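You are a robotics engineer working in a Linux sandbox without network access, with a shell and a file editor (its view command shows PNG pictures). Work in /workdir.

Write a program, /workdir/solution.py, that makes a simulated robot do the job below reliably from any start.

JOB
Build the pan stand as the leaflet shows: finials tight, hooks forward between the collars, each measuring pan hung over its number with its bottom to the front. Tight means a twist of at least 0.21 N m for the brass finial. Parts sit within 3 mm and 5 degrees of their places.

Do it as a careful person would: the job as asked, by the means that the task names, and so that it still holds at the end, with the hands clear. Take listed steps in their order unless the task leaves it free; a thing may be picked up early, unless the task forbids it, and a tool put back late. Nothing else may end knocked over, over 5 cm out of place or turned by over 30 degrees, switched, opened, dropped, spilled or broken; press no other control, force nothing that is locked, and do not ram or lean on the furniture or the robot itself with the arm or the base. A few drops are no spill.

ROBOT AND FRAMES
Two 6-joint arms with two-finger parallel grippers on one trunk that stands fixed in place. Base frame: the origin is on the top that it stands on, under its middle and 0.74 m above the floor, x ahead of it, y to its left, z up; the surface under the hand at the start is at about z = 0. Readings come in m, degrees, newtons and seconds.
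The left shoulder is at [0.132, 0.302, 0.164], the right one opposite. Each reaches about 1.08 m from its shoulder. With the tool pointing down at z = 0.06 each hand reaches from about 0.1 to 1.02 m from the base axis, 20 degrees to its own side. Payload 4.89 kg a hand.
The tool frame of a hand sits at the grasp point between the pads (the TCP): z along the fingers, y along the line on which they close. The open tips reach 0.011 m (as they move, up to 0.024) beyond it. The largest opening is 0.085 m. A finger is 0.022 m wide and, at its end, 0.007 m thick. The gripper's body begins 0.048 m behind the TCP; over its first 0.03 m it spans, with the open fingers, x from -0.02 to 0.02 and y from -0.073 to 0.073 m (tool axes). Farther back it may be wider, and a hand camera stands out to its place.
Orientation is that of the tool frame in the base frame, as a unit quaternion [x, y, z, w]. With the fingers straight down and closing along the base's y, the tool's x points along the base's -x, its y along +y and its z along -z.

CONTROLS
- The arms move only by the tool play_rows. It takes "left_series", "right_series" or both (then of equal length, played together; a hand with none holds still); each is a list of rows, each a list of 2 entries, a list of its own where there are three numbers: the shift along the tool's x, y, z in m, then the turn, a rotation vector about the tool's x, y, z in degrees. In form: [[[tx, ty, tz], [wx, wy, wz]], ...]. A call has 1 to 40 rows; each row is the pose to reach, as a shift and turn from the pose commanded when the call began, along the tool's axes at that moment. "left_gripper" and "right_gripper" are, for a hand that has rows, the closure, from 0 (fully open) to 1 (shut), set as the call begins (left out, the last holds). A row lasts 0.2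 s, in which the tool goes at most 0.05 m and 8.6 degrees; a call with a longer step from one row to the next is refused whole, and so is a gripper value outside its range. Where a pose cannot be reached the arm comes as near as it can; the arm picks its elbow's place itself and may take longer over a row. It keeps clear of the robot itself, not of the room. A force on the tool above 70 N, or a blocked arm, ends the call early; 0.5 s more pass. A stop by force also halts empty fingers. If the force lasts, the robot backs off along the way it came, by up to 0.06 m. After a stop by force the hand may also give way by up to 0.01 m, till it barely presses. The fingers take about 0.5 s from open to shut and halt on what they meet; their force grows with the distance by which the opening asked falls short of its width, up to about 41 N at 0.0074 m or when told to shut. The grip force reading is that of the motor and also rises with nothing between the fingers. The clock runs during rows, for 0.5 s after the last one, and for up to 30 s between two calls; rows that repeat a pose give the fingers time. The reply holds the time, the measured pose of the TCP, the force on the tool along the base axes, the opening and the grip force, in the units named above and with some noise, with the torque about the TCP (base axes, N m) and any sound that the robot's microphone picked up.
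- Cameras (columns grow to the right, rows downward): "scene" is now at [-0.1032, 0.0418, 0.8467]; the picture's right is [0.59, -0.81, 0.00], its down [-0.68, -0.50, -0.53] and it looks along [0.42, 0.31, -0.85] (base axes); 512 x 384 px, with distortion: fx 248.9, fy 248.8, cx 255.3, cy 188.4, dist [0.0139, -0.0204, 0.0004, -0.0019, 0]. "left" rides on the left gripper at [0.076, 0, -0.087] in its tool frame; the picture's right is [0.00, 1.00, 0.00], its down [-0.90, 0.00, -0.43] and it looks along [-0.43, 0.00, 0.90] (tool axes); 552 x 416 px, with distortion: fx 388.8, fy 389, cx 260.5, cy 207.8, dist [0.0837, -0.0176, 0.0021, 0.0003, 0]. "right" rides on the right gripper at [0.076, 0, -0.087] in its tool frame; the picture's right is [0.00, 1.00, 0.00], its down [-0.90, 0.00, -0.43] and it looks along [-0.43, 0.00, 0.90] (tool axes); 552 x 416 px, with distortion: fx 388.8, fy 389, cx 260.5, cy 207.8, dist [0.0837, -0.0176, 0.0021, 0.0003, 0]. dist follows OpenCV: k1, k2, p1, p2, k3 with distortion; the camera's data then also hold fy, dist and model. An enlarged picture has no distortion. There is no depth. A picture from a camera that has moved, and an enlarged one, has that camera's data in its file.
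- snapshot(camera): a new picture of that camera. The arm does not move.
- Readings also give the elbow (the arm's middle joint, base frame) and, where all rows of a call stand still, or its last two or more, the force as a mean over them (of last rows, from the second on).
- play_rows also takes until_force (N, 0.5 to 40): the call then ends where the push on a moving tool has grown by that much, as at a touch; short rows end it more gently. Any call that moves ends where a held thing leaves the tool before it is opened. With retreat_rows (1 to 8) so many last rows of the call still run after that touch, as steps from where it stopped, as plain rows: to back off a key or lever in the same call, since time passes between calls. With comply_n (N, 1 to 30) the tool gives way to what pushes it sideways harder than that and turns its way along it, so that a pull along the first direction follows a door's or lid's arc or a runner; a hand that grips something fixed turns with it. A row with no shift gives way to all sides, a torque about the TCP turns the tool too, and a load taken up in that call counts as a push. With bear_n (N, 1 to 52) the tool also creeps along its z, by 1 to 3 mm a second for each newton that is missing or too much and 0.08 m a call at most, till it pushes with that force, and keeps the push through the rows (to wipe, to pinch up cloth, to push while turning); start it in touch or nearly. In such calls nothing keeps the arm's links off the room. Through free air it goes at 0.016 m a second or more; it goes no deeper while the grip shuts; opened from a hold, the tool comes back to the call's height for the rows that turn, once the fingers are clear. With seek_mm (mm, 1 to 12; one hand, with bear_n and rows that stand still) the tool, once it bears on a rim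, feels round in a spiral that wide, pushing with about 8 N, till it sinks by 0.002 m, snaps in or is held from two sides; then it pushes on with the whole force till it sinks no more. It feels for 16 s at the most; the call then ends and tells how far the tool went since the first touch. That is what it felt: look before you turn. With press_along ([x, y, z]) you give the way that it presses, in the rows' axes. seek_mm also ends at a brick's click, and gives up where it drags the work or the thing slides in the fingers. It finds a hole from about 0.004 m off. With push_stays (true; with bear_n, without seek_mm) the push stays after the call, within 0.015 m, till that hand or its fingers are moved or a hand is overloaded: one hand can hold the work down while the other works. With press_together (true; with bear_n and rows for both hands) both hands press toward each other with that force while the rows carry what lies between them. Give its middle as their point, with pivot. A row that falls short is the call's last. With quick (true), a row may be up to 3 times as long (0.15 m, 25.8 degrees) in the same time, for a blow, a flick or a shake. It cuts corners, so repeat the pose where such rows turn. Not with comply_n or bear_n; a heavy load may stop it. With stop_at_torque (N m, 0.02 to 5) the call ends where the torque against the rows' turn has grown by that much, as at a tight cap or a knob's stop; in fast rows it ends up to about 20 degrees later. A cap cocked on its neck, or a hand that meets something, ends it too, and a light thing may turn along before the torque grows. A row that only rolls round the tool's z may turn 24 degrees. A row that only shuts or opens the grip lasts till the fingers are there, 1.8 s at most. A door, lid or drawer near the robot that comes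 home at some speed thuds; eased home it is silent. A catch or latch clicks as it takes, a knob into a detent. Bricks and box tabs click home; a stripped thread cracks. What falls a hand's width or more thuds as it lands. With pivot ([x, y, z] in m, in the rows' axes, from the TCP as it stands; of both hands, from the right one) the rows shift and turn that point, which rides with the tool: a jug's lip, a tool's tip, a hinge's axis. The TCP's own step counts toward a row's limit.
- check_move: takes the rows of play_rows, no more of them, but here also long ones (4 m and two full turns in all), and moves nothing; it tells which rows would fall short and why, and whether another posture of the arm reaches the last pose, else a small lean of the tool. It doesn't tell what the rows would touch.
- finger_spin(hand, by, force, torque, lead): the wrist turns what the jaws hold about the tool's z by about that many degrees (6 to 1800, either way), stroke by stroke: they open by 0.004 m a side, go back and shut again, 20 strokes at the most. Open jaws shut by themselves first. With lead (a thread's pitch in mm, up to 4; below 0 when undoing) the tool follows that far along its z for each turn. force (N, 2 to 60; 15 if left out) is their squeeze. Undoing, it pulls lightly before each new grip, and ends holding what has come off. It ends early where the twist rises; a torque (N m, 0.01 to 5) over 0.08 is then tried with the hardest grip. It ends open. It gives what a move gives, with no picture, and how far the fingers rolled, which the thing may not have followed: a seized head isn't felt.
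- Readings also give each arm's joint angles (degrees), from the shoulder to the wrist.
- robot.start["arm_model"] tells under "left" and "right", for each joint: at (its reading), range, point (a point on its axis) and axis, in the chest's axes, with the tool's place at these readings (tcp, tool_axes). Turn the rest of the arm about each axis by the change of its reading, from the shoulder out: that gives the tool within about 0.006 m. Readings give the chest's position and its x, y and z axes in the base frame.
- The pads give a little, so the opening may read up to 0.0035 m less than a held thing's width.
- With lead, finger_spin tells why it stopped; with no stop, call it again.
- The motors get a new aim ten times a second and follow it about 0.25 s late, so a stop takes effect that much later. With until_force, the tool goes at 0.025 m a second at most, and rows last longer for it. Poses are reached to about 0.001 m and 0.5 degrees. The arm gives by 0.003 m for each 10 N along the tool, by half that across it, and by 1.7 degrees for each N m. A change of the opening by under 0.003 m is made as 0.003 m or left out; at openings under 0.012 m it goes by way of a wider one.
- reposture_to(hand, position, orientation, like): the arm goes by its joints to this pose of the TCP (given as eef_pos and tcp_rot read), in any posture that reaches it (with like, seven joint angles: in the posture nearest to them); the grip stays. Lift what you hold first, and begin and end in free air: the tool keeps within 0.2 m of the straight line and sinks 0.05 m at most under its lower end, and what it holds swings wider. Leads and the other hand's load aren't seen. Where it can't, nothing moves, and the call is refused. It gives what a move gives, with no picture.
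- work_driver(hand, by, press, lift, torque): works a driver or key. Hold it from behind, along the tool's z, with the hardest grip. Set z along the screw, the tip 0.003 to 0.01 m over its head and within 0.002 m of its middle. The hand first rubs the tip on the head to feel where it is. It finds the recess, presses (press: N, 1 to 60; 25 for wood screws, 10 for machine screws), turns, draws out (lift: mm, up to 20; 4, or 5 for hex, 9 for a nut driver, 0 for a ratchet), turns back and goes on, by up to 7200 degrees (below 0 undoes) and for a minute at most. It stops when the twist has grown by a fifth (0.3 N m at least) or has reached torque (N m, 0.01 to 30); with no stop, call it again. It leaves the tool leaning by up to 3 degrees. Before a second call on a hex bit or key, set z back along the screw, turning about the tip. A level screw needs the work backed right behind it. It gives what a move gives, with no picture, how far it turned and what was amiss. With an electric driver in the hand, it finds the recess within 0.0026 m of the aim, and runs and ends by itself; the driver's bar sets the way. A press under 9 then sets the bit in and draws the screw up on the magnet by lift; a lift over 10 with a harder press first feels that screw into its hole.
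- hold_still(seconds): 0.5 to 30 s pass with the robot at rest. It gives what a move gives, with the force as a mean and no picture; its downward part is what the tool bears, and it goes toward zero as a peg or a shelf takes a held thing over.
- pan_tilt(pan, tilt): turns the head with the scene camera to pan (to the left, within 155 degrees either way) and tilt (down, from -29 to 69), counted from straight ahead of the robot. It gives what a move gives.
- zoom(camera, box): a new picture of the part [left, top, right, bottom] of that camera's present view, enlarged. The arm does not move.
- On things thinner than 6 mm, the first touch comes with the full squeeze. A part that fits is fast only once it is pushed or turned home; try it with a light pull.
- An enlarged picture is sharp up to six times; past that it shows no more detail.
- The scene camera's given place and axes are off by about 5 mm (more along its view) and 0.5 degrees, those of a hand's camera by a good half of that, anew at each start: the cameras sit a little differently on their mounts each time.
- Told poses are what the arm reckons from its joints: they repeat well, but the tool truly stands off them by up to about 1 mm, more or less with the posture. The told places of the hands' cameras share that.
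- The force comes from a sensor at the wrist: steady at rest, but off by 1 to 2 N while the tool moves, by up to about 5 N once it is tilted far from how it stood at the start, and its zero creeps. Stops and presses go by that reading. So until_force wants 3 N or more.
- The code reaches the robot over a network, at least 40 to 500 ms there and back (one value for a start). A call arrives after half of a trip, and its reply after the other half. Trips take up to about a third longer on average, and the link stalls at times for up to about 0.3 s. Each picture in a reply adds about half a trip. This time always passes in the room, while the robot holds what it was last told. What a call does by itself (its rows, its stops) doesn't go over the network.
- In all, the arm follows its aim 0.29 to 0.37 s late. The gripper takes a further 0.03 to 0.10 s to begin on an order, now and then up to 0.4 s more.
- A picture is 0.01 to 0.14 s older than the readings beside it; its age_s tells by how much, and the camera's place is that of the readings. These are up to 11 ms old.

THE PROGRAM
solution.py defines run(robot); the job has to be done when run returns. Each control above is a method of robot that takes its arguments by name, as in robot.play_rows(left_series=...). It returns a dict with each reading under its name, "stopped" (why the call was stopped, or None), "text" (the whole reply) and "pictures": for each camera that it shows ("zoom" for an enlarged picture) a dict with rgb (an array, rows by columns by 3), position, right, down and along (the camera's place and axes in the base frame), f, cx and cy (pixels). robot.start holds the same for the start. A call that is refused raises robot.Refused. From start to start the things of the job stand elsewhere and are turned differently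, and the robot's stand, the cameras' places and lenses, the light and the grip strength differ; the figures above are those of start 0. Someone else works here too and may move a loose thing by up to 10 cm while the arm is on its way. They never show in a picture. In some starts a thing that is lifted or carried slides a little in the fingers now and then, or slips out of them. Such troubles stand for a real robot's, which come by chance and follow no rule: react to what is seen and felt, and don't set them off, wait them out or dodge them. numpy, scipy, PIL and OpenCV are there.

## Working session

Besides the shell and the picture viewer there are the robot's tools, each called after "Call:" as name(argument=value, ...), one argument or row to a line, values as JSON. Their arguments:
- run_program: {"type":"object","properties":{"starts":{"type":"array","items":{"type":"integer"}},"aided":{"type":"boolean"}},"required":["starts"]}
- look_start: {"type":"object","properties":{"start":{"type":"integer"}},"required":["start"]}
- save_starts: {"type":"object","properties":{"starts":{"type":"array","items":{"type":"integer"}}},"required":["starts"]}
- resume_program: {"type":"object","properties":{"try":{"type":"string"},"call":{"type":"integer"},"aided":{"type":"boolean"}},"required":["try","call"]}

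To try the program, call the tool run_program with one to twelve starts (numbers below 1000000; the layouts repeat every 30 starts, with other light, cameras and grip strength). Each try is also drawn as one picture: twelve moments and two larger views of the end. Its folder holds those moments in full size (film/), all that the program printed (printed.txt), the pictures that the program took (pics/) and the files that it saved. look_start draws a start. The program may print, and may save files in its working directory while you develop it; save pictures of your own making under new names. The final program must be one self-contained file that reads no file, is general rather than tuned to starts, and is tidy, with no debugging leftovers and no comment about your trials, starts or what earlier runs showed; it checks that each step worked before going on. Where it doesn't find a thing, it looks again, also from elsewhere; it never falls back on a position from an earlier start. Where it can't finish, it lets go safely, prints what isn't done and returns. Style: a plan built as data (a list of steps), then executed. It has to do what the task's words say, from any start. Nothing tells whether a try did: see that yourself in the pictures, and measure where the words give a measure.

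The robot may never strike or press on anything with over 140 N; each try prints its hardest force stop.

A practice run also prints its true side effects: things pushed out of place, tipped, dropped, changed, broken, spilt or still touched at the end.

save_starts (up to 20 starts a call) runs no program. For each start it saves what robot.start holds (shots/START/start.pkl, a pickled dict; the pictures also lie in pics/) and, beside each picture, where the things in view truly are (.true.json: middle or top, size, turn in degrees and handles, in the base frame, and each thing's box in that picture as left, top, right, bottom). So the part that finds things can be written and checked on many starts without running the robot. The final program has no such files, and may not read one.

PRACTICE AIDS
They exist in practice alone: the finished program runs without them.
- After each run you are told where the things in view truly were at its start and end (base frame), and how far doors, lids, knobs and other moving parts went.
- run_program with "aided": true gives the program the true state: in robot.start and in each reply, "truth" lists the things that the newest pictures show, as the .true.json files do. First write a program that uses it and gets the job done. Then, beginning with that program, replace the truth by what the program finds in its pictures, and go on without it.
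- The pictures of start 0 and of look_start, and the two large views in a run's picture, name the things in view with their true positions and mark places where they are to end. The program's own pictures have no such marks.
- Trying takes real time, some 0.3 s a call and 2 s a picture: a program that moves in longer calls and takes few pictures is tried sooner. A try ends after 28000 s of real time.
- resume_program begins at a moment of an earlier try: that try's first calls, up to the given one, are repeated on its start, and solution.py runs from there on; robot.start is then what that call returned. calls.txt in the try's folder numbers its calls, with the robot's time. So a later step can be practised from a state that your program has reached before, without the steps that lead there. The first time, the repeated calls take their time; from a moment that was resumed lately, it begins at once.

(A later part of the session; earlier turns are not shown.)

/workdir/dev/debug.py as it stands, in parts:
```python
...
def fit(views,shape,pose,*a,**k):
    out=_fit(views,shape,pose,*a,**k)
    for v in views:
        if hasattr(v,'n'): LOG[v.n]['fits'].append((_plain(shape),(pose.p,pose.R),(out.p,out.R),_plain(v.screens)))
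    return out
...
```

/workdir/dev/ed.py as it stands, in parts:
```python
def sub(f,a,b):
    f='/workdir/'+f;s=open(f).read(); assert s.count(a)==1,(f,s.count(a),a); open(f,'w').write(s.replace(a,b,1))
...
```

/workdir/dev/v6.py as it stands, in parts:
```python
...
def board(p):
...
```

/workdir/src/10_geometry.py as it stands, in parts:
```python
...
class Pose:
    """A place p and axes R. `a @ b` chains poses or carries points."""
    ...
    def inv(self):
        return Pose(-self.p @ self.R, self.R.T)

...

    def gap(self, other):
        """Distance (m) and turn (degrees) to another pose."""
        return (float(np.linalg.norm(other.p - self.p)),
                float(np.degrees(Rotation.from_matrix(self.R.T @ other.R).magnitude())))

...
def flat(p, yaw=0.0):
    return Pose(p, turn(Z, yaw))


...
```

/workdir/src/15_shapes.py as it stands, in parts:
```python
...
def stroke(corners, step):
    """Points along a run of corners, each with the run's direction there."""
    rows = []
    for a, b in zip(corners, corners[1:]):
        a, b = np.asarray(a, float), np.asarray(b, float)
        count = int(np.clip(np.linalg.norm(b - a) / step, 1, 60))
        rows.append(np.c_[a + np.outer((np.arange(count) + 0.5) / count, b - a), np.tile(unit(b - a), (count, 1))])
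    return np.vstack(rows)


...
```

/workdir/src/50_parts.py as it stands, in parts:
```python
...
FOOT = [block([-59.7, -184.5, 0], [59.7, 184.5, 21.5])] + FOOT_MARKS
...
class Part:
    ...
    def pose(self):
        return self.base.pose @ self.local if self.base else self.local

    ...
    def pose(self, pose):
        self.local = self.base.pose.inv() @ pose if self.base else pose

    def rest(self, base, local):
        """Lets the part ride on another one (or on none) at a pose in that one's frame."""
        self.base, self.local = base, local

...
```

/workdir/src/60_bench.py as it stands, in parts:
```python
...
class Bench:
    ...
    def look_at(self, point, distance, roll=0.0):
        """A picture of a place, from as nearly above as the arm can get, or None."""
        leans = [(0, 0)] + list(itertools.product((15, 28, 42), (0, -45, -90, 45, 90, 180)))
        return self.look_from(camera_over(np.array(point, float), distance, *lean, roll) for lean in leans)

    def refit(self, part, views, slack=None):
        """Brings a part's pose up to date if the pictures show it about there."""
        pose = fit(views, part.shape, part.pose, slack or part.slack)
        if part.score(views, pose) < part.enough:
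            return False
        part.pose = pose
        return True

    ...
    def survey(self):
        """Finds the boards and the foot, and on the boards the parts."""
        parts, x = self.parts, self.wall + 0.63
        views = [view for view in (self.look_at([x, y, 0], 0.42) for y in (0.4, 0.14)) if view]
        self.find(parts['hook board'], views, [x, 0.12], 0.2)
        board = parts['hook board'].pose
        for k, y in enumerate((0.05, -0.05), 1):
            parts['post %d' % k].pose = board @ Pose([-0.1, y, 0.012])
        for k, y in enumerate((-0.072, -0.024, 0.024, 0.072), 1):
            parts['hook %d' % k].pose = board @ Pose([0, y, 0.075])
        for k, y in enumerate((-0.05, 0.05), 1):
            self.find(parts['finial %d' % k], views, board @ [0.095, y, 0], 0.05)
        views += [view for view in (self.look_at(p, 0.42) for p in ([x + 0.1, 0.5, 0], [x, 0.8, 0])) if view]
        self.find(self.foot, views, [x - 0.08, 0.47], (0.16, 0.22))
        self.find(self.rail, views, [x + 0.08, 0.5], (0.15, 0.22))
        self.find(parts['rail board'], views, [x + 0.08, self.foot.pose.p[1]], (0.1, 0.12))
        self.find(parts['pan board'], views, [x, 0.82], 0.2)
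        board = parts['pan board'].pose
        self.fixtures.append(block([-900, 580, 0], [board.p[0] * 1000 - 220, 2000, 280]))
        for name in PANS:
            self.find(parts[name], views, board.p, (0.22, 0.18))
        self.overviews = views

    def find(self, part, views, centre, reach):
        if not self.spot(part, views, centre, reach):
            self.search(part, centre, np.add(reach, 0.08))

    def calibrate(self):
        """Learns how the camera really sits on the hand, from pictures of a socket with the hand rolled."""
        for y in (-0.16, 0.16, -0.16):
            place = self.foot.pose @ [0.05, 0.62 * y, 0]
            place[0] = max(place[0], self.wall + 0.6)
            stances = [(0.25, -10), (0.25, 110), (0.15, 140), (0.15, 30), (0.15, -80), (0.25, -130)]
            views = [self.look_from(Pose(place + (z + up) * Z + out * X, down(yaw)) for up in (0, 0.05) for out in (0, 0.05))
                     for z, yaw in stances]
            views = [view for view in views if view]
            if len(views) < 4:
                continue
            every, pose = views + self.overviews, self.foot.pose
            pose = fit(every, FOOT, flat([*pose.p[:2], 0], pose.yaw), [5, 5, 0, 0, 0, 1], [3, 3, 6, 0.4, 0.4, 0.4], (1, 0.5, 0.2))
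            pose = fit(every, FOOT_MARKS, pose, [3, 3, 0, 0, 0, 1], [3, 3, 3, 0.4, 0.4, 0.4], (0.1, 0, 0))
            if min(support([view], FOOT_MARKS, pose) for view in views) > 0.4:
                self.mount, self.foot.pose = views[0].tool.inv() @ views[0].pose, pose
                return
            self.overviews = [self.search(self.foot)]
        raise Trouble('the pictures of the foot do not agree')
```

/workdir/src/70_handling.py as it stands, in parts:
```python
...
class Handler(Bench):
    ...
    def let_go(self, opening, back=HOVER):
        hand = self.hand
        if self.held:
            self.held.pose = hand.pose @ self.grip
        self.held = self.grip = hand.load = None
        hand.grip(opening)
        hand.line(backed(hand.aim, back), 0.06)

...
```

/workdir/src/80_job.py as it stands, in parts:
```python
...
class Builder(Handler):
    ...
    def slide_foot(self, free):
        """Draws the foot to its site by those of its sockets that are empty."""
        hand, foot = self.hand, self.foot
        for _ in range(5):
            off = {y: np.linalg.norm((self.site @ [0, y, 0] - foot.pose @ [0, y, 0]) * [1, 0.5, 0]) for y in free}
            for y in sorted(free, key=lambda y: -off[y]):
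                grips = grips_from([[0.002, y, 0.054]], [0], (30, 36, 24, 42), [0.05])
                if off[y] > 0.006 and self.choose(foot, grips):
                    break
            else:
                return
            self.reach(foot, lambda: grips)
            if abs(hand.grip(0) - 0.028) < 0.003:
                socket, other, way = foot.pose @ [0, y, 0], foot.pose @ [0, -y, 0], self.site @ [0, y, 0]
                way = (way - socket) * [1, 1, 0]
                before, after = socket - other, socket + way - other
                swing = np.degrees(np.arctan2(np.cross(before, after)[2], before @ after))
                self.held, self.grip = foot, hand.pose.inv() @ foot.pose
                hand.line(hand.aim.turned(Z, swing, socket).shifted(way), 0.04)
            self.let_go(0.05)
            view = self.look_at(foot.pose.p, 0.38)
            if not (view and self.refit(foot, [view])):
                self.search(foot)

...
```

```bash
cd /workdir; cat dev/debug.py dev/mk.py dev/lib.py dev/show.py dev/notes.sh dev/ed.py dev/layouts.py; ls runs | tail -30; ls pics | head -50; nproc; free -g
```

```text
# ---- dev only
import pickle,time,traceback
np.set_printoptions(precision=4,suppress=True,linewidth=200)
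LOG=[];STEP=[''];NCALL=[0];TRUTH={}
_fit,_score,_look=fit,Part.score,Bench.look
def _plain(shape): return [(s.kind,s.pose.p,s.pose.R,s.half,s.drawn) for s in shape]
def look(self,at=None):
    v=_look(self,at);v.n=len(LOG)
    LOG.append(dict(step=STEP[0],call=NCALL[0],rgb=cv2.imencode('.png',v.rgb)[1],pose=(v.pose.p,v.pose.R),tool=(v.tool.p,v.tool.R),f=v.f,centre=v.centre,dist=v.dist,opening=self.hand.opening,fits=[],held=self.held and self.held.name,grip=self.grip and (self.grip.p.copy(),self.grip.R),
      parts={n:(p.pose.p,p.pose.R) for n,p in self.parts.items() if p.pose is not None}))
    return v
Bench.look=look
def fit(views,shape,pose,*a,**k):
    out=_fit(views,shape,pose,*a,**k)
    for v in views:
        if hasattr(v,'n'): LOG[v.n]['fits'].append((_plain(shape),(pose.p,pose.R),(out.p,out.R),_plain(v.screens)))
    return out
_refit,_spot=Bench.refit,Bench.spot
def refit(self,part,views,*a,**k):
    before=part.pose;S=[]
    def sc(s,vs,p): r=_score(s,vs,p);S.append((r,p));return r
    Part.score=sc;ok=_refit(self,part,views,*a,**k);Part.score=_score
    print('   refit',part.name,[v.n for v in views],'%.2f'%S[0][0],'' if ok else 'FAILED',before.inv()@S[0][1]);return ok
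def spot(self,part,views,*a,**k):
    S=[]
    def sc(s,vs,p): r=_score(s,vs,p);S.append(r);return r
    Part.score=sc;ok=_spot(self,part,views,*a,**k);Part.score=_score
    print('   spot',part.name,[v.n for v in views],np.round(sorted(S)[::-1][:3],2),part.pose if ok else 'FAILED');return ok
Bench.refit,Bench.spot=refit,spot
_inspect=Handler.inspect
def inspect(self,*a,**k):
    before=self.grip;S=[]
    def sc(s,vs,p): r=_score(s,vs,p);S.append(r);return r
    Part.score=sc
    try: return _inspect(self,*a,**k)
    finally:
        Part.score=_score;print('   inspect',len(LOG)-1,np.round(S,2),self.grip and before.inv()@self.grip)
Handler.inspect=inspect
class Spy:
    def __init__(s,r): s.r=r;s.start=r.start;s.Refused=r.Refused;s.clock=0
    def __getattr__(s,n):
        def call(**k):
            NCALL[0]+=1;r=getattr(s.r,n)(**k);s.clock=r.get('clock',s.clock)
            t=r['text'].split('clock')[0].strip() if n not in('snapshot','zoom') else ''
            if r.get('stopped') or n in('finger_spin',) or 'seek_mm' in k or any(w in r['text'] for w in('leant','out of reach','sound','heard','click','thud')): print('   #%d %s'%(NCALL[0],n),'|',brief(r['text']))
            return r
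        return call
def brief(t):
    return ' '.join(l for l in t.split('\n') if not l.startswith(('left_','right_','chest','head','clock','left joints','right joints')))[:500].replace('the force on the tool changed by as much as was asked; the commanded pose now lies on the row\'s line, as far along as the tool got','touch')
_run=run;_execute=globals().get('execute')
def run(robot):
    t0=time.time();spy=Spy(robot)
    if RESUME: spy.start={**RESUME['start'],**RESUME['reply'],'pictures':{'left':RESUME['lens']}}
    START[0]=spy.start
    import sys,io
    out=sys.stdout;sys.stdout=buf=io.StringIO()
    try: _run(spy)
    except Exception: print(traceback.format_exc())
    sys.stdout=out;open('notes.txt','w').write(buf.getvalue());print(STEP[0],'|',buf.getvalue().strip().split('\n')[-1][:200])
    print('END clock %.0f real %.0f calls %d pics %d'%(spy.clock,time.time()-t0,NCALL[0],len(LOG)))
    pickle.dump(LOG,open('log.pkl','wb'))
def _state(b):
    P=lambda p:None if p is None else (p.p,p.R)
    d={k:P(v) for k,v in vars(b).items() if isinstance(v,Pose)}
    other={k:v for k,v in vars(b).items() if isinstance(v,(int,float,str,bool,np.floating))}
    return dict(poses=d,other=other,parts={n:P(p.pose) for n,p in b.parts.items()},bases={n:p.base and p.base.name for n,p in b.parts.items()},fixtures=_plain(b.fixtures),aim=P(b.hand.aim),held=b.held and b.held.name,
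      start={k:v for k,v in START[0].items() if k in('arm_model','chest position')},lens={k:(np.zeros((416,552,3),np.uint8) if k=='rgb' else v) for k,v in START[0]['pictures']['left'].items()},
      reply={k:v for k,v in b.hand.reply.items() if k.startswith('left')},call=NCALL[0])
START=[None];RESUME=None;UNTIL=None;STATES={}
def execute(b,plan):
    first=0
    if RESUME:
        first=RESUME['index'];NCALL[0]=RESUME['call']
        for k,v in RESUME['poses'].items(): setattr(b,k,Pose(*v))
        for k,v in RESUME['other'].items(): setattr(b,k,v)
        for k,v in RESUME['parts'].items(): b.parts[k].pose=v and Pose(*v)
        for k,v in RESUME['bases'].items():
            if v: b.parts[k].rest(b.parts[v],b.parts[v].pose.inv()@b.parts[k].pose)
        b.fixtures=[Solid(k,Pose(p,R),h,d) for k,p,R,h,d in RESUME['fixtures']];b.hand.aim=Pose(*RESUME['aim'])
        if RESUME['held']: b.hold(b.parts[RESUME['held']],b.grip)
    def wrapped(index,name,step):
        def f(*args):
            if index not in STATES: STATES[index]=dict(_state(b),index=index,name=name);pickle.dump(STATES,open('states.pkl','wb'))
            if UNTIL is not None and index>=UNTIL: raise SystemExit
            STEP[0]=name;print('== %d %s #%d t=%.0f'%(index,name,NCALL[0],b.robot.clock))
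            step(*args)
            if 'site' in name: print('   foot',b.foot.pose,'site',b.site,'wall',b.wall,'mount',CAMERA.inv()@b.mount)
        return f
    plan=[(name,wrapped(k,name,step),*args) for k,(name,step,*args) in enumerate(plan)][first:]
    try:
        if _execute: _execute(b,plan)
        else:
            for name,step,*args in plan: step(*args)
        STATES[first+len(plan)]=dict(_state(b),index=first+len(plan),name='end');pickle.dump(STATES,open('states.pkl','wb'))
    except SystemExit: pass
import sys,glob,pickle,base64,zlib,ast,os
# usage: mk.py [from=RUN:INDEX] [until=N] [extra.py] [final]
o=dict(a.split('=') for a in sys.argv[1:] if '=' in a)
s=''.join(open(f).read() for f in sorted(glob.glob('/workdir/src/[0-9]*.py')))
if 'final' not in sys.argv:
    s+=''.join(open(a).read() for a in sys.argv[1:] if a.endswith('.py'))
    s+=open('/workdir/dev/debug.py').read()
if 'from' in o:
    run,k=o['from'].split(':');run=sorted(glob.glob('/workdir/runs/%s*'%run))[-1]
    st=pickle.load(open(run+'/states.pkl','rb'))[int(k)]
    s+='import base64,zlib\nRESUME=pickle.loads(zlib.decompress(base64.b64decode(%r)))\n'%base64.b64encode(zlib.compress(pickle.dumps(st)))
    print('resume',os.path.basename(run),'call',st['call'],st['name'])
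if 'until' in o: s+='UNTIL=%s\n'%o['until']
ast.parse(s);open('/workdir/solution.py','w').write(s)
import sys,pickle,glob,time,os
sys.path.insert(0,'/workdir/dev')
from mont import mont
for f in sorted(glob.glob('/workdir/src/[0-9]*.py')): exec(compile(open(f).read(),f,'exec'))
np.set_printoptions(precision=3,suppress=True,linewidth=200)
def pic(r): return list(r['pictures'].values())[0]
def overlay(view,items,scale=1,crop=None):
    im=cv2.resize(view.rgb,None,fx=scale,fy=scale,interpolation=cv2.INTER_CUBIC).copy()
    allp=[]
    for shape,pose in items:
        pts,px,n,_=view.edges(shape,pose)
        if not len(px): continue
        w=agreement(view,shape,pose)[:,1]**2
        allp.append(px)
        for p,ww in zip(px,w):
            q=np.round((p+0.5)*scale-0.5).astype(int)
            cv2.rectangle(im,tuple(q-(scale>1)*0),tuple(q+1),(0,255,255) if ww>0.15 else (255,0,255),-1)
    if crop and allp:
        c=(np.vstack(allp).min(0)+np.vstack(allp).max(0))/2*scale
        w,h=crop; x=int(np.clip(c[0]-w/2,0,max(im.shape[1]-w,0)));y=int(np.clip(c[1]-h/2,0,max(im.shape[0]-h,0)))
        im=im[y:y+h,x:x+w]
    return im
def matches(view, shape, pose, blur):
    rows, pixels, normals,_ = view.edges(shape, pose)
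    if not len(rows):
        return rows, pixels, normals, np.zeros(0)
    offsets, clear = view.steps(pixels, normals, 2.5 * blur)
    weight = clear ** 2 * np.exp(-0.5 * (offsets / blur) ** 2)
    best = np.arange(len(rows)), weight.argmax(1)
    return rows, pixels + offsets[best][:, None] * normals, normals, weight[best]
def dimfit(groups,par,free,blurs=(5,3,2,1.5,1,1,1),prior=3.0):
    """groups: list of (views, maker(par)->(shape,pose)); par: dict; free: names. Fits by re-matching edges."""
    par=dict(par);p0=dict(par)
    for blur in blurs:
        rows=[];res=[];W=[]
        for views,maker in groups:
            shape,pose=maker(par)
            for v in views:
                eye=pose.inv()@v.pose.p
                def allpts(shape,pose,like=None):
                    eye=pose.inv()@v.pose.p
                    r=[s.edges(eye,step) for s in shape if s.drawn]
                    return r
                pts,tgt,nrm,w=matches(v,shape,pose,blur);pts=pts[:,:3]
                if not len(pts): continue
                # attach each point to its solid, in normalised solid coordinates
                step=4*min(np.linalg.norm(s.pose.p-eye) for s in shape)/v.f[0]
                own=np.zeros(len(pts),int);bd=np.full(len(pts),9.)
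                for k,s in enumerate(shape):
                    if not s.drawn: continue
                    e=s.edges(eye,step)[:,:3]
                    if not len(e): continue
                    d=np.linalg.norm(pts[:,None]-e[None],axis=2).min(1);own[d<bd]=k;bd=np.minimum(bd,d)
                loc=np.array([(shape[k].pose.inv()@p)/np.maximum(shape[k].half,1e-9) for k,p in zip(own,pts)])
                def miss(pp):
                    sh,po=maker(pp);P=np.zeros_like(pts)
                    for k in set(own): P[own==k]=sh[k].pose@(loc[own==k]*sh[k].half)
                    return ((v.project(po@P)-tgt)*nrm).sum(1)
                m=miss(par);J=np.stack([(miss({**par,n:par[n]+0.01})-m)/0.01 for n in free],1)
                rows.append(J);res.append(m);W.append(w)
        J=np.vstack(rows);m=np.concatenate(res);w=np.concatenate(W);st=np.zeros(len(free))
        cur=np.array([par[n]-p0[n] for n in free])
        for _ in range(5):
            t=w/(1+((m+J@st)/(0.5*blur))**2)/(0.5*blur)**2*0.25
            Hm=(J.T*t)@J+np.eye(len(free))/prior**2
            st=-np.linalg.solve(Hm,(J.T*t)@m+cur/prior**2)
        for n,s in zip(free,st): par[n]+=s
    sd=np.sqrt(np.diag(np.linalg.inv(Hm)))
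    return par,dict(zip(free,sd))
def show(par,sd): print('  '.join('%s=%.2f(%.2f)'%(n,par[n],sd[n]) for n in sd))
def load(path): return pickle.load(open('/workdir/runs/%s/log.pkl'%path,'rb'))
def truths(L,name):
    best=[]
    for r in L:
        t=[x for x in r.get('truth',[]) if x['name']==name]
        if len(t)>len(best): best=t
    return best
def toolof(r):
    h=r['hand'];return Pose(h['left_eef_pos'],Rotation.from_quat(h['left_tcp_rot']).as_matrix()),h['left_opening']
def mkview(r,mount=CAMERA):
    T,o=toolof(r);v=View(pic(r),T@mount,finger_screens(T,o));v.tool=T;return v
def unplain(L): return [Solid(k,Pose(p,R),h,d) for k,p,R,h,d in L]
def logview(e):
    rgb=cv2.imdecode(e['rgb'],1);R=e['pose'][1]
    v=View(dict(rgb=rgb,position=e['pose'][0],right=R[:,0],down=R[:,1],along=R[:,2],f=e['f'][0],fy=e['f'][1],cx=e['centre'][0],cy=e['centre'][1],dist=e['dist']))
    v.pose=Pose(*e['pose']);v.tool=Pose(*e['tool']);v.screens=finger_screens(v.tool,e['opening']);return v
def rundir(s):
    return s if '_' in str(s) else sorted(os.path.basename(d) for d in glob.glob('/workdir/runs/*_start%s'%s))[-1]
from lib import *
# usage: show.py start n n n...  (r suffix: raw; f: film frame)
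L=load(rundir(sys.argv[1]));ims=[];lab=[]
for a in sys.argv[2:]:
    n=int(a.rstrip('r'));e=L[n];v=logview(e);im=v.rgb
    if not a.endswith('r'):
        for sh,p0,p1,scr in e['fits'][-2:]:
            v.screens=unplain(scr);v.rgb=im;im=overlay(v,[(unplain(sh),Pose(*p1))])
    ims.append(im);lab.append('%s %s'%(a,e['step']))
mont(ims,min(3,len(ims)),'/workdir/pics/a.png',lab)
#!/bin/bash
# notes.sh RUNPREFIX [from pattern]
for d in $(ls -d /workdir/runs/$1*); do echo "--- $(basename $d)"; sed -n "/${2:-==}/,\$p" $d/notes.txt | grep -v '^  File\|^    [a-z~^][a-z~^_.]*[(. ~^]\|^       \|^Traceback' | cut -c1-${3:-220}; done
def sub(f,a,b):
    f='/workdir/'+f;s=open(f).read(); assert s.count(a)==1,(f,s.count(a),a); open(f,'w').write(s.replace(a,b,1))
def between(f,a,b,new):
    f='/workdir/'+f;s=open(f).read();i=s.index(a);j=len(s) if b is None else s.index(b,i+1);open(f,'w').write(s[:i]+new+s[j:])
from lib import *
import json
def layout(s):
    T={}
    for c in('scene','left','right'):
        d=json.load(open('/workdir/shots/%d/pics/000_%s.true.json'%(s,c)))['things'];seen={}
        for t in d: seen.setdefault(t['name'],[]).append(t)
        for k,v in seen.items():
            if len(v)>len(T.get(k,[])):T[k]=v
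    return T
def tp(t): return flat([*t['centre'][:2],0],wrap(t['yaw']-90,180))
if __name__=='__main__':
  ims=[]
  for s in range(30):
    T=layout(s);im=np.full((150,276,3),255,np.uint8)
    P=lambda p:(int((p[1]+0.12)*230),int((p[0]+0.02)*230))
    for n,col in(('hook board',(0,150,0)),('pan board',(0,150,0)),('rail board',(0,200,100)),('limestone foot',(90,90,90)),('collared brass rail',(255,120,0)),('square brass post',(255,0,0))):
        for t in T.get(n,[]):
            a,b=t['size'][1]/2,t['size'][0]/2
            cv2.polylines(im,[np.array([P(tp(t)@[x,y,0]) for x,y in((a,b),(-a,b),(-a,-b),(a,-b))])],True,col,1)
    cv2.circle(im,P([0.06,0.42]),int(0.214*230),(0,0,255),1)
    cv2.putText(im,str(s),(4,20),0,0.6,(0,0,0),2);cv2.rectangle(im,(0,0),(275,149),(0,0,0));ims.append(im)
  mont(ims,6,'/workdir/pics/a.png')
009_start7
010_start11
010_start16
011_start0
011_start12
011_start13
011_start14
011_start17
011_start18
011_start20
011_start26
011_start28
011_start3
011_start5
011_start7
012_start0
013_start0
014_start0
015_start0
016_start0
017_start0
018_start0
019_start0
020_start0
021_start19
021_start2
021_start29
022_start19
022_start2
022_start29
a.png
b.png
2
               total        used        free      shared  buff/cache   available
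Mem:               3           0           3           0           0           3
Swap:              0           0           0
```

View /workdir/start0/pics/000_scene.png

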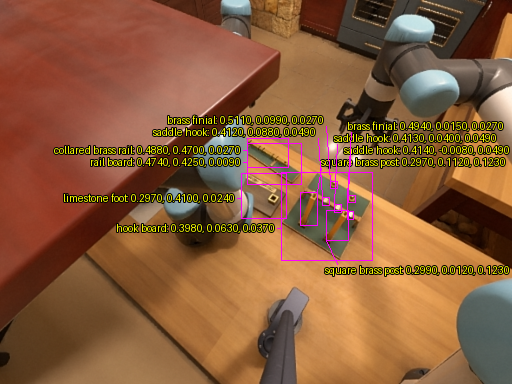

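```bash
cd /workdir/dev; python3 - <<'E'
from ed import *
sub('src/15_shapes.py',"/ step, 1, 60))","/ step, 1, 200))")
sub('src/60_bench.py',"""        board = parts['hook board'].pose
        for k, y in enumerate((0.05, -0.05), 1):
            parts['post %d' % k].pose = board @ Pose([-0.1, y, 0.012])
        for k, y in enumerate((-0.072, -0.024, 0.024, 0.072), 1):
            parts['hook %d' % k].pose = board @ Pose([0, y, 0.075])
        for k, y in enumerate((-0.05, 0.05), 1):
            self.find(parts['finial %d' % k], views, board @ [0.095, y, 0], 0.05)
""","""        board = parts['hook board']
        for k, y in enumerate((0.05, -0.05), 1):
            parts['post %d' % k].rest(board, Pose([-0.1, y, 0.012]))
        for k, y in enumerate((-0.072, -0.024, 0.024, 0.072), 1):
            parts['hook %d' % k].rest(board, Pose([0, y, 0.075]))
        for k, y in enumerate((-0.05, 0.05), 1):
            self.find(parts['finial %d' % k], views, board.pose @ [0.095, y, 0], 0.05)
""")
sub('src/60_bench.py',"""                self.mount, self.foot.pose = views[0].tool.inv() @ views[0].pose, pose
                return
""","""                self.mount, self.foot.pose = views[0].tool.inv() @ views[0].pose, pose
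                for name, part in self.parts.items():
                    if 'board' in name:
                        part.pose = part.pose.levelled()
                        self.refit(part, self.overviews, self.foot.slack)
                    elif part.base is None and part is not self.foot:
                        self.refit(part, self.overviews)
                return
""")
sub('src/60_bench.py',"pose = fit(every, FOOT, flat([*pose.p[:2], 0], pose.yaw),","pose = fit(every, FOOT, pose.levelled(),")
sub('src/10_geometry.py','''    def gap(self, other):''','''    def levelled(self, z=0.0):
        return flat([*self.p[:2], z], self.yaw)

    def gap(self, other):''')
sub('src/80_job.py',"""            self.let_go(0.05)
            view = self.look_at(foot.pose.p, 0.38)""","""            self.let_go(0.05)
            foot.pose = foot.pose.levelled()
            view = self.look_at(foot.pose.p, 0.38)""")
E
cd ..; python3 dev/mk.py until=11
```

```text
(no output)
```

Call:
run_program(
  starts=[2,19],
)

```text
start 2: the program ran to its end; ended at 455 s after 149 calls; force stops 0; side effects: none; picture: runs/023_start2/film.png
truly, at the start (base frame, m): limestone foot middle [0.281, 0.524, 0.024], turned 97.0 degrees; square brass post middle [0.287, 0.134, 0.123], turned 90.0 degrees; square brass post middle [0.286, 0.234, 0.123], turned 90.0 degrees; collared brass rail middle [0.47, 0.52, 0.025], turned 90.0 degrees; saddle hook middle [0.401, 0.112, 0.049], turned 90.0 degrees; saddle hook middle [0.401, 0.16, 0.049], turned 90.0 degrees; saddle hook middle [0.401, 0.208, 0.049], turned 90.0 degrees; saddle hook middle [0.4, 0.256, 0.049], turned 90.0 degrees; tiny measuring pan middle [0.298, 0.8, 0.024], turned -90.0 degrees; small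 measuring pan middle [0.456, 0.9, 0.026], turned -90.0 degrees; medium measuring pan middle [0.298, 0.9, 0.028], turned -90.0 degrees; large measuring pan middle [0.456, 0.8, 0.029], turned -90.0 degrees; brass finial middle [0.493, 0.146, 0.027], turned 14.0 degrees; brass finial middle [0.481, 0.235, 0.027], turned 90.0 degrees; pan board middle [0.375, 0.85, 0.006], turned 90.0 degrees; hook board middle [0.386, 0.184, 0.037], turned 90.0 degrees
truly, at the end (base frame, m): limestone foot middle [0.337, 0.524, 0.024], turned 97.0 degrees; square brass post middle [0.318, 0.683, 0.132], turned 97.0 degrees; square brass post middle [0.356, 0.365, 0.132], turned 96.0 degrees; collared brass rail middle [0.337, 0.523, 0.228], turned 97.0 degrees; saddle hook middle [0.401, 0.113, 0.049], turned 90.0 degrees; saddle hook middle [0.401, 0.161, 0.049], turned 90.0 degrees; saddle hook middle [0.401, 0.209, 0.049], turned 90.0 degrees; saddle hook middle [0.401, 0.257, 0.049], turned 90.0 degrees; tiny measuring pan middle [0.298, 0.8, 0.024], turned -90.0 degrees; large measuring pan middle [0.456, 0.8, 0.029], turned -90.0 degrees; brass finial middle [0.356, 0.365, 0.25], turned -21.0 degrees; brass finial middle [0.481, 0.235, 0.027], turned 90.0 degrees; hook board middle [0.386, 0.185, 0.037], turned 90.0 degrees; rail board middle [0.47, 0.52, 0.009], turned 90.0 degrees
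finial 1 | stopped: the twist at the wrist rose to the torque asked for
END clock 454 real 295 calls 149 pics 57

start 19: the program ran to its end; ended at 425 s after 151 calls; force stops 0; side effects: none; picture: runs/023_start19/film.png
truly, at the start (base frame, m): limestone foot middle [0.289, 0.414, 0.024], turned 82.0 degrees; square brass post middle [0.285, 0.035, 0.123], turned 90.0 degrees; square brass post middle [0.285, 0.135, 0.123], turned 90.0 degrees; collared brass rail middle [0.497, 0.412, 0.025], turned 84.0 degrees; saddle hook middle [0.399, 0.013, 0.049], turned 90.0 degrees; saddle hook middle [0.399, 0.061, 0.049], turned 90.0 degrees; saddle hook middle [0.399, 0.109, 0.049], turned 90.0 degrees; saddle hook middle [0.399, 0.157, 0.049], turned 90.0 degrees; small measuring pan middle [0.457, 0.809, 0.026], turned -85.0 degrees; large measuring pan middle [0.465, 0.709, 0.029], turned -85.0 degrees; brass finial middle [0.48, 0.035, 0.027], turned 90.0 degrees; brass finial middle [0.48, 0.135, 0.027], turned 90.0 degrees; hook board middle [0.385, 0.085, 0.037], turned 90.0 degrees; rail board middle [0.497, 0.412, 0.009], turned 84.0 degrees; pan board middle [0.38, 0.752, 0.006], turned 95.0 degrees
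truly, at the end (base frame, m): limestone foot middle [0.361, 0.414, 0.024], turned 93.0 degrees; square brass post middle [0.352, 0.574, 0.132], turned 93.0 degrees; square brass post middle [0.369, 0.254, 0.132], turned 94.0 degrees; collared brass rail middle [0.361, 0.415, 0.228], turned 93.0 degrees; saddle hook middle [0.399, 0.013, 0.049], turned 90.0 degrees; saddle hook middle [0.4, 0.061, 0.049], turned 90.0 degrees; saddle hook middle [0.4, 0.109, 0.049], turned 90.0 degrees; saddle hook middle [0.4, 0.157, 0.049], turned 90.0 degrees; brass finial middle [0.369, 0.254, 0.25], turned 62.0 degrees; brass finial middle [0.481, 0.135, 0.027], turned 90.0 degrees; hook board middle [0.385, 0.085, 0.037], turned 90.0 degrees; rail board middle [0.497, 0.412, 0.009], turned 84.0 degrees
finial 1 | stopped: the twist at the wrist rose to the torque asked for
END clock 425 real 275 calls 151 pics 57
```

```bash
cd /workdir; dev/notes.sh 023 '== 3' 400 | grep -v 'refit foot\|spot' 
```

```text
--- 023_start19
== 3 calibrating the camera #12 t=26
   refit hook board [0, 1, 2, 3] 0.62  [-2.1  2.3  0. ] mm [0.07 0.   0.  ] deg
   refit pan board [0, 1, 2, 3] 0.87  [-2.   2.6  0. ] mm [0.06 0.   0.  ] deg
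   refit rail board [0, 1, 2, 3] 0.68  [-2.2  2.4  0. ] mm [0.05 0.   0.  ] deg
   refit rail [0, 1, 2, 3] 0.48  [-2.3  2.1  2.5] mm [ 0.03  0.05 -0.07] deg
   refit finial 1 [0, 1, 2, 3] 0.80  [-1.3  1.2 -0.6] mm [ 0.   -0.03 -0.11] deg
   refit finial 2 [0, 1, 2, 3] 0.81  [-1.2  2.3 -0.6] mm [-0.   -0.07  0.03] deg
   refit 25 ml pan [0, 1, 2, 3] 0.76  [ 2.  -2.6  3.1] mm [ 0.04 -0.46  0.2 ] deg
   refit 40 ml pan [0, 1, 2, 3] 0.88  [ 1.5 -2.7 -0.5] mm [ 0.08 -0.77  0.07] deg
   refit 60 ml pan [0, 1, 2, 3] 0.78  [ 2.3 -2.4 -0.8] mm [-0.03 -1.12  0.11] deg
   refit 80 ml pan [0, 1, 2, 3] 0.87  [ 2.1 -2.6  3.4] mm [ 0.04  0.05 -0.11] deg
== 4 choosing a site #24 t=69
   foot [288.8 413.8   0. ] mm [-8.25  0.    0.  ] deg site [363.8 413.8   0. ] mm [2.75 0.   0.  ] deg wall -0.2239999999999998 mount [ 3.4  0.7 -3.8] mm [-0.14  0.06  0.26] deg
== 5 foot #24 t=69
== 6 post 1 #48 t=118
   refit post 1 [16] 0.81  [-0.5  0.1  0. ] mm [-0.01  0.23 -0.07] deg
   refit post 1 [17] 0.56  [1.5 0.1 0. ] mm [-1.11 -0.24  0.06] deg
   refit post 1 [16, 17] 0.60  [0.  0.3 0. ] mm [ 1.08 -0.1   0.05] deg
   inspect 21 [0.69] [-0.3  0.  -1.8] mm [-0.03  0.05 -0.01] deg
   #64 play_rows | stopped in row 16 (left hand): touch
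   short -0.00197213354276796 [-2.4  1.4  1.2]
   refit post 1 [22] 0.78  [-1.3  0.9  0. ] mm [-0.42  0.26  0.2 ] deg
== 7 foot #67 t=147
== 8 post 2 #67 t=147
   refit post 2 [23] 0.84  [-0.1  0.1  0. ] mm [ 0.35  0.21 -0.09] deg
   refit post 2 [24] 0.65  [-1.6  3.   0. ] mm [-2.3   0.42  0.8 ] deg
   refit post 2 [23, 24] 0.68  [ 0.  -0.3  0. ] mm [ 1.25  0.01 -0.07] deg
   inspect 28 [0.73] [ 3.6  0.2 -1.2] mm [ 0.1  -0.96  0.04] deg
   #85 play_rows | stopped in row 15 (left hand): touch
   short -0.0016749362866483354 [-1.9  0.5  0.7]
   refit post 2 [29] 0.77  [0.4 0.3 0. ] mm [ 0.12 -0.14  0.05] deg
== 9 rail #88 t=183
   refit post 1 [30, 31] 0.81  [0.5 0.1 0. ] mm [ 0.89  0.16 -0.14] deg
   refit post 2 [32, 33] 0.83  [-0.  0.  0.] mm [ 0.01 -0.01 -0.01] deg
   studs [ 0.0011 -0.1593  0.244 ] [-0.0001  0.1601  0.244 ]
   rail 0.57 [497.5 411.8  24.7] mm [-5.77  0.02 -0.06] deg [0.7388968398572553, 0.0799403420137207]
   refit rail [40] 0.62  [-0.1 -0.8 -2. ] mm [ 0.14 -0.56 -1.22] deg
   refit rail [41] 0.65  [-0.2 -0.1  0.2] mm [ 0.04  0.36 -1.1 ] deg
   refit rail [40, 41] 0.62  [ 0.1  0.1 -0.3] mm [-0.02 -0.09  0.81] deg
   inspect 43 [0.72] [-0.  -0.9  1.7] mm [-0.08 -0.01 -0.72] deg
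    None [-1.2  0.  -2.2] [-0.05, -0.17, -0.07]
    None [-1.3 -0.1 -1.8] [-0.04, -0.18, -0.07]
    None [-0.4  0.  -2. ] [-0.03, -0.06, -0.02]
   #121 play_rows | stopped in row 9 (left hand): touch
   short -0.0023424104741208984 [-1.2 -0.4  0.9]
   refit rail [44] 0.72  [ 0.2 -0.  -3.2] mm [-0.07 -0.41 -1.55] deg
== 10 finial 1 #124 t=235
   refit post 1 [45, 46] 0.78  [ 0.1 -0.   0. ] mm [ 0.17  0.23 -0.01] deg
   refit finial 1 [47] 0.66  [ 3.1  1.1 -3.6] mm [-0.    0.31 -0.03] deg
   refit finial 1 [48] 0.54  [0.6 0.4 0.6] mm [-0.    0.3  -0.19] deg
   refit finial 1 [47, 48] 0.55  [-0.4 -0.4 -1.3] mm [-0.   -0.16  0.46] deg
   inspect 52 [0.52] [-0.4 -0.1  0.3] mm [0.   2.4  0.04] deg
   #144 play_rows | stopped in row 5 (left hand): touch
   short 0.0004139960112503893 [-0.1  1.3  0.2]
   #146 finger_spin | fingers rolled: 1060.0 strokes: 7
   spun [-3.7  0.2  0.1] mm [-159.38    4.38    1.92] deg [-0.2  0.3  0.4] .2
left_joint angles: [5.1, -25.4, 0.0, 122.5, 99.8, 89.1, -154.3]
left_elbow: [-0.122, 0.4292, 0.548]
right_eef_pos: [0.4504, -0.3594, 0.3296]
right_tcp_rot: [0.0, 1.0, 0.0, 0.0]
right_wrist_force: [0.2, 1.3, -0.1]
right_mean force: [0.48, 1.31, -0.03]
right_torque: [-0.18, 0.05, 0.01]
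right_opening: 0.0851
right_grip_force: 0.1
right_joint angles: [-11.0, -16.5, 0.0, 106.4, 90.0, 90.0, -11.0]
right_elbow: [-0.057, -0.39, 0.5719]
chest position: [-0.0001, 0.0, 0.1638]
chest axes: [[1.0, 0.0, 0.0], [0.0, 1.0, 0.0], [0.0, 0.0, 1.0]]
head pan, tilt: [31.9, 52.0]
fingers rolled: 1060.0
strokes: 7
   #148 finger_spin | fingers rolled: 900.0 strokes: 6
   spun [-3.7  1.2 -2.6] mm [-159.26    3.87    2.18] deg [-1.1  0.3  0.3] 0.0
left_joint angles: [4.5, -25.3, 0.0, 122.8, 99.8, 88.7, -154.8]
left_elbow: [-0.1209, 0.4269, 0.548]
right_eef_pos: [0.4504, -0.3594, 0.3295]
right_tcp_rot: [0.0, 1.0, 0.0, 0.0]
right_wrist_force: [0.5, 0.9, -0.2]
right_mean force: [0.65, 1.09, -0.14]
right_torque: [-0.12, 0.09, 0.0]
right_opening: 0.0851
right_grip_force: 0.1
right_joint angles: [-11.0, -16.5, 0.0, 106.4, 90.0, 90.0, -11.0]
right_elbow: [-0.057, -0.39, 0.5719]
chest position: [-0.0001, 0.0, 0.1638]
chest axes: [[1.0, 0.0, 0.0], [0.0, 1.0, 0.0], [0.0, 0.0, 1.0]]
head pan, tilt: [31.9, 52.0]
fingers rolled: 900.0
strokes: 6
   #150 finger_spin | fingers rolled: 207.0 strokes: 4 stopped: the twist at the wrist rose to the torque asked for
   spun [-4.2  0.1 -2.2] mm [-10.81  -0.46  -0.96] deg [-0.6 -0.2  0.4] , -6.1]
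left_elbow: [-0.123, 0.4282, 0.548]
right_eef_pos: [0.4504, -0.3594, 0.3295]
right_tcp_rot: [0.0, 1.0, 0.0, 0.0]
right_wrist_force: [0.5, 1.1, -0.5]
right_mean force: [0.34, 1.11, -0.33]
right_torque: [-0.15, 0.09, 0.0]
right_opening: 0.0851
right_grip_force: 0.0
right_joint angles: [-11.0, -16.5, 0.0, 106.4, 90.0, 90.0, -11.0]
right_elbow: [-0.057, -0.39, 0.5719]
chest position: [-0.0001, 0.0, 0.1638]
chest axes: [[1.0, 0.0, 0.0], [0.0, 1.0, 0.0], [0.0, 0.0, 1.0]]
head pan, tilt: [31.9, 52.0]
fingers rolled: 207.0
strokes: 4
stopped: the twist at the wrist rose to the torque asked for
--- 023_start2
== 3 calibrating the camera #12 t=31
   refit hook board [0, 1, 2, 3] 0.63  [-0.1  5.5  0. ] mm [-0.11  0.    0.  ] deg
   refit pan board [0, 1, 2, 3] 0.89  [-0.2  5.7  0. ] mm [-0.19  0.    0.  ] deg
   refit rail board [0, 1, 2, 3] 0.73  [-0.1  3.8  0. ] mm [-0.31  0.    0.  ] deg
   refit rail [0, 1, 2, 3] 0.53  [ 0.   4.7 -4. ] mm [-0.19  0.17  0.2 ] deg
   refit finial 1 [0, 1, 2, 3] 0.83  [-2.1  4.7 -0.6] mm [ 0.   -0.05 -0.11] deg
   refit finial 2 [0, 1, 2, 3] 0.78  [-1.1  3.6 -1.1] mm [ 0.   -0.05 -0.  ] deg
   refit 25 ml pan [0, 1, 2, 3] 0.83  [-0.5 -5.4 -1. ] mm [-0.33  0.78 -0.05] deg
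   refit 40 ml pan [0, 1, 2, 3] 0.92  [ 0.6 -3.5 -1.3] mm [-0.59  0.68 -0.32] deg
   refit 60 ml pan [0, 1, 2, 3] 0.84  [-0.7 -4.3 -1.1] mm [-0.55  0.67 -0.07] deg
   refit 80 ml pan [0, 1, 2, 3] 0.91  [ 1.1 -4.8 -1.7] mm [-0.22  0.92 -0.2 ] deg
== 4 choosing a site #24 t=76
   foot [280.9 524.4   0. ] mm [7.1 0.  0. ] deg site [340.9 524.4   0. ] mm [7.1 0.  0. ] deg wall -0.23799999999999982 mount [2.7 2.  6. ] mm [0.2  0.28 0.12] deg
== 5 foot #24 t=76
== 6 post 1 #48 t=128
   refit post 1 [16] 0.86  [0.6 0.5 0. ] mm [-0.09  0.07  0.23] deg
   refit post 1 [17] 0.59  [-0.1 -0.9  0. ] mm [ 0.13  0.1  -0.23] deg
   refit post 1 [16, 17] 0.63  [-0.   0.2  0. ] mm [ 0.09 -0.02  0.04] deg
   inspect 21 [0.77] [-0.1  0.7 -1.3] mm [-0.22  0.33  0.24] deg
   #64 play_rows | stopped in row 16 (left hand): touch
   short -0.0017731000975637103 [0.4 0.1 2. ]
   refit post 1 [22] 0.77  [-1.2  0.2  0. ] mm [2.46 0.38 0.12] deg
== 7 foot #67 t=160
== 8 post 2 #67 t=160
   refit post 2 [23] 0.84  [-0.3  0.1  0. ] mm [0.32 0.3  0.07] deg
   refit post 2 [24] 0.68  [-1.3  3.   0. ] mm [-0.22  0.36  0.87] deg
   refit post 2 [23, 24] 0.70  [-0.1  0.1  0. ] mm [0.12 0.02 0.02] deg
   inspect 28 [0.69] [ 2.3 -0.  -1.1] mm [-0.31 -0.65 -0.  ] deg
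   #84 play_rows | stopped in row 15 (left hand): touch
   short -0.001839122242494249 [ 0.  -0.4  1.6]
   refit post 2 [29] 0.82  [0.8 0.8 0. ] mm [-0.19 -0.02  0.23] deg
== 9 rail #87 t=199
   refit post 1 [30, 31] 0.79  [-0.   0.1  0. ] mm [ 0.28  0.31 -0.01] deg
   refit post 2 [32, 33] 0.82  [-0.  0.  0.] mm [-0.02  0.12 -0.  ] deg
   studs [ 0.0012 -0.1599  0.244 ] [0.0005 0.16   0.244 ]
   rail 0.63 [470.1 520.5  24. ] mm [-0.06  0.33  0.06] deg [0.632761638360441, 0.0832892227538878]
   refit rail [40] 0.71  [-0.2  0.2 -0.6] mm [0.05 0.4  0.19] deg
   refit rail [41] 0.67  [ 0.1  0.5 -0.4] mm [ 0.01 -0.54  1.49] deg
   refit rail [40, 41] 0.67  [-0.  -0.2  0. ] mm [ 0.01  0.   -0.  ] deg
   inspect 43 [0.69] [ 0.   0.1 -1.3] mm [-0.02 -0.01 -0.11] deg
    None [-0.6  0.  -1.7] [0.02, -0.06, 0.02]
    None [-0.6  0.  -1.9] [0.01, -0.06, 0.02]
    None [-0.1 -0.2 -2.1] [0.06, 0.01, 0.01]
   short -0.001919820080284046 [-0.8 -0.6  7.1]
   refit rail [44] 0.73  [-0.1  0.4 -3.2] mm [ 0.11 -0.06  1.6 ] deg
== 10 finial 1 #123 t=258
   refit post 1 [45, 46] 0.76  [0. 0. 0.] mm [0.14 0.37 0.  ] deg
   refit finial 1 [47] 0.64  [ 3.2 -0.3 -3.5] mm [0.   0.18 0.12] deg
   refit finial 1 [48] 0.56  [0.6 0.3 0.6] mm [0.   0.02 0.14] deg
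   refit finial 1 [47, 48] 0.56  [-0.4 -0.2 -0.9] mm [-0.   -0.13  0.48] deg
   inspect 52 [0.54] [-0.5 -0.1  0.7] mm [-0.    2.47 -0.06] deg
   #142 play_rows | stopped in row 5 (left hand): touch
   short 0.0010049512394645632 [ 0.2 -0.5  1.4]
   #144 finger_spin | fingers rolled: 1030.0 strokes: 7
   spun [-3.2 -0.1  1. ] mm [-129.61    3.12    1.51] deg [ 0.1 -0.1 -0.1] eft_joint angles: [-17.0, -33.4, 0.0, 125.8, 93.9, 89.0, -146.7]
left_elbow: [-0.162, 0.345, 0.5188]
right_eef_pos: [0.45, -0.3597, 0.3299]
right_tcp_rot: [0.001, 1.0, 0.0, 0.0]
right_wrist_force: [-1.2, 0.4, 0.0]
right_mean force: [-1.11, 0.31, 0.1]
right_torque: [-0.06, -0.16, -0.01]
right_opening: 0.0851
right_grip_force: 0.1
right_joint angles: [-11.1, -16.5, 0.0, 106.5, 90.0, 90.0, -10.9]
right_elbow: [-0.0571, -0.39, 0.5717]
chest position: [0.0001, -0.0, 0.1639]
chest axes: [[1.0, 0.0, 0.0], [0.0, 1.0, 0.0], [0.0, 0.0, 1.0]]
head pan, tilt: [32.0, 51.9]
fingers rolled: 1030.0
strokes: 7
   #146 finger_spin | fingers rolled: 900.0 strokes: 6
   spun [-2.6  1.  -1.8] mm [-129.52    2.81    1.36] deg [ 0.  -0.5  0.3] eft_joint angles: [-17.2, -33.0, 0.0, 126.0, 94.1, 89.0, -146.8]
left_elbow: [-0.1589, 0.345, 0.5201]
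right_eef_pos: [0.45, -0.3597, 0.3299]
right_tcp_rot: [0.001, 1.0, 0.0, 0.0]
right_wrist_force: [-0.9, 0.1, 0.2]
right_mean force: [-0.87, 0.2, 0.18]
right_torque: [-0.01, -0.12, -0.01]
right_opening: 0.0851
right_grip_force: 0.2
right_joint angles: [-11.0, -16.5, 0.0, 106.5, 90.0, 90.0, -10.9]
right_elbow: [-0.0571, -0.39, 0.5717]
chest position: [0.0001, -0.0, 0.1639]
chest axes: [[1.0, 0.0, 0.0], [0.0, 1.0, 0.0], [0.0, 0.0, 1.0]]
head pan, tilt: [32.0, 51.9]
fingers rolled: 900.0
strokes: 6
   #148 finger_spin | fingers rolled: 228.0 strokes: 4 stopped: the twist at the wrist rose to the torque asked for
   spun [-3.8 -0.6 -2. ] mm [37.56  0.95 -1.31] deg [-0.7 -0.3 -0.4] ]
left_elbow: [-0.1629, 0.346, 0.5178]
right_eef_pos: [0.45, -0.3597, 0.3299]
right_tcp_rot: [0.001, 1.0, 0.0, 0.0]
right_wrist_force: [-0.9, 0.4, -0.1]
right_mean force: [-0.95, 0.33, 0.07]
right_torque: [-0.06, -0.11, -0.02]
right_opening: 0.0851
right_grip_force: 0.1
right_joint angles: [-11.1, -16.5, 0.0, 106.5, 90.0, 90.0, -10.9]
right_elbow: [-0.0571, -0.39, 0.5717]
chest position: [0.0001, -0.0, 0.1639]
chest axes: [[1.0, 0.0, 0.0], [0.0, 1.0, 0.0], [0.0, 0.0, 1.0]]
head pan, tilt: [32.0, 51.9]
fingers rolled: 228.0
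strokes: 4
stopped: the twist at the wrist rose to the torque asked for
```

```bash
cd /workdir/dev; python3 show.py 19 47 48 51 52 53r 56r; grep -n 'finger_spin' -A3 ../runs/023_start19/calls.txt | head -20; ls ../runs/023_start19
```

```text
146:146 330.3 s finger_spin
147-147 330.6 s snapshot
148:148 391.6 s finger_spin
149-149 391.6 s snapshot
150:150 425.2 s finger_spin
151-151 425.3 s snapshot
calls.txt
film
film.png
log.pkl
notes.txt
pics
printed.txt
solution.py
states.pkl
```

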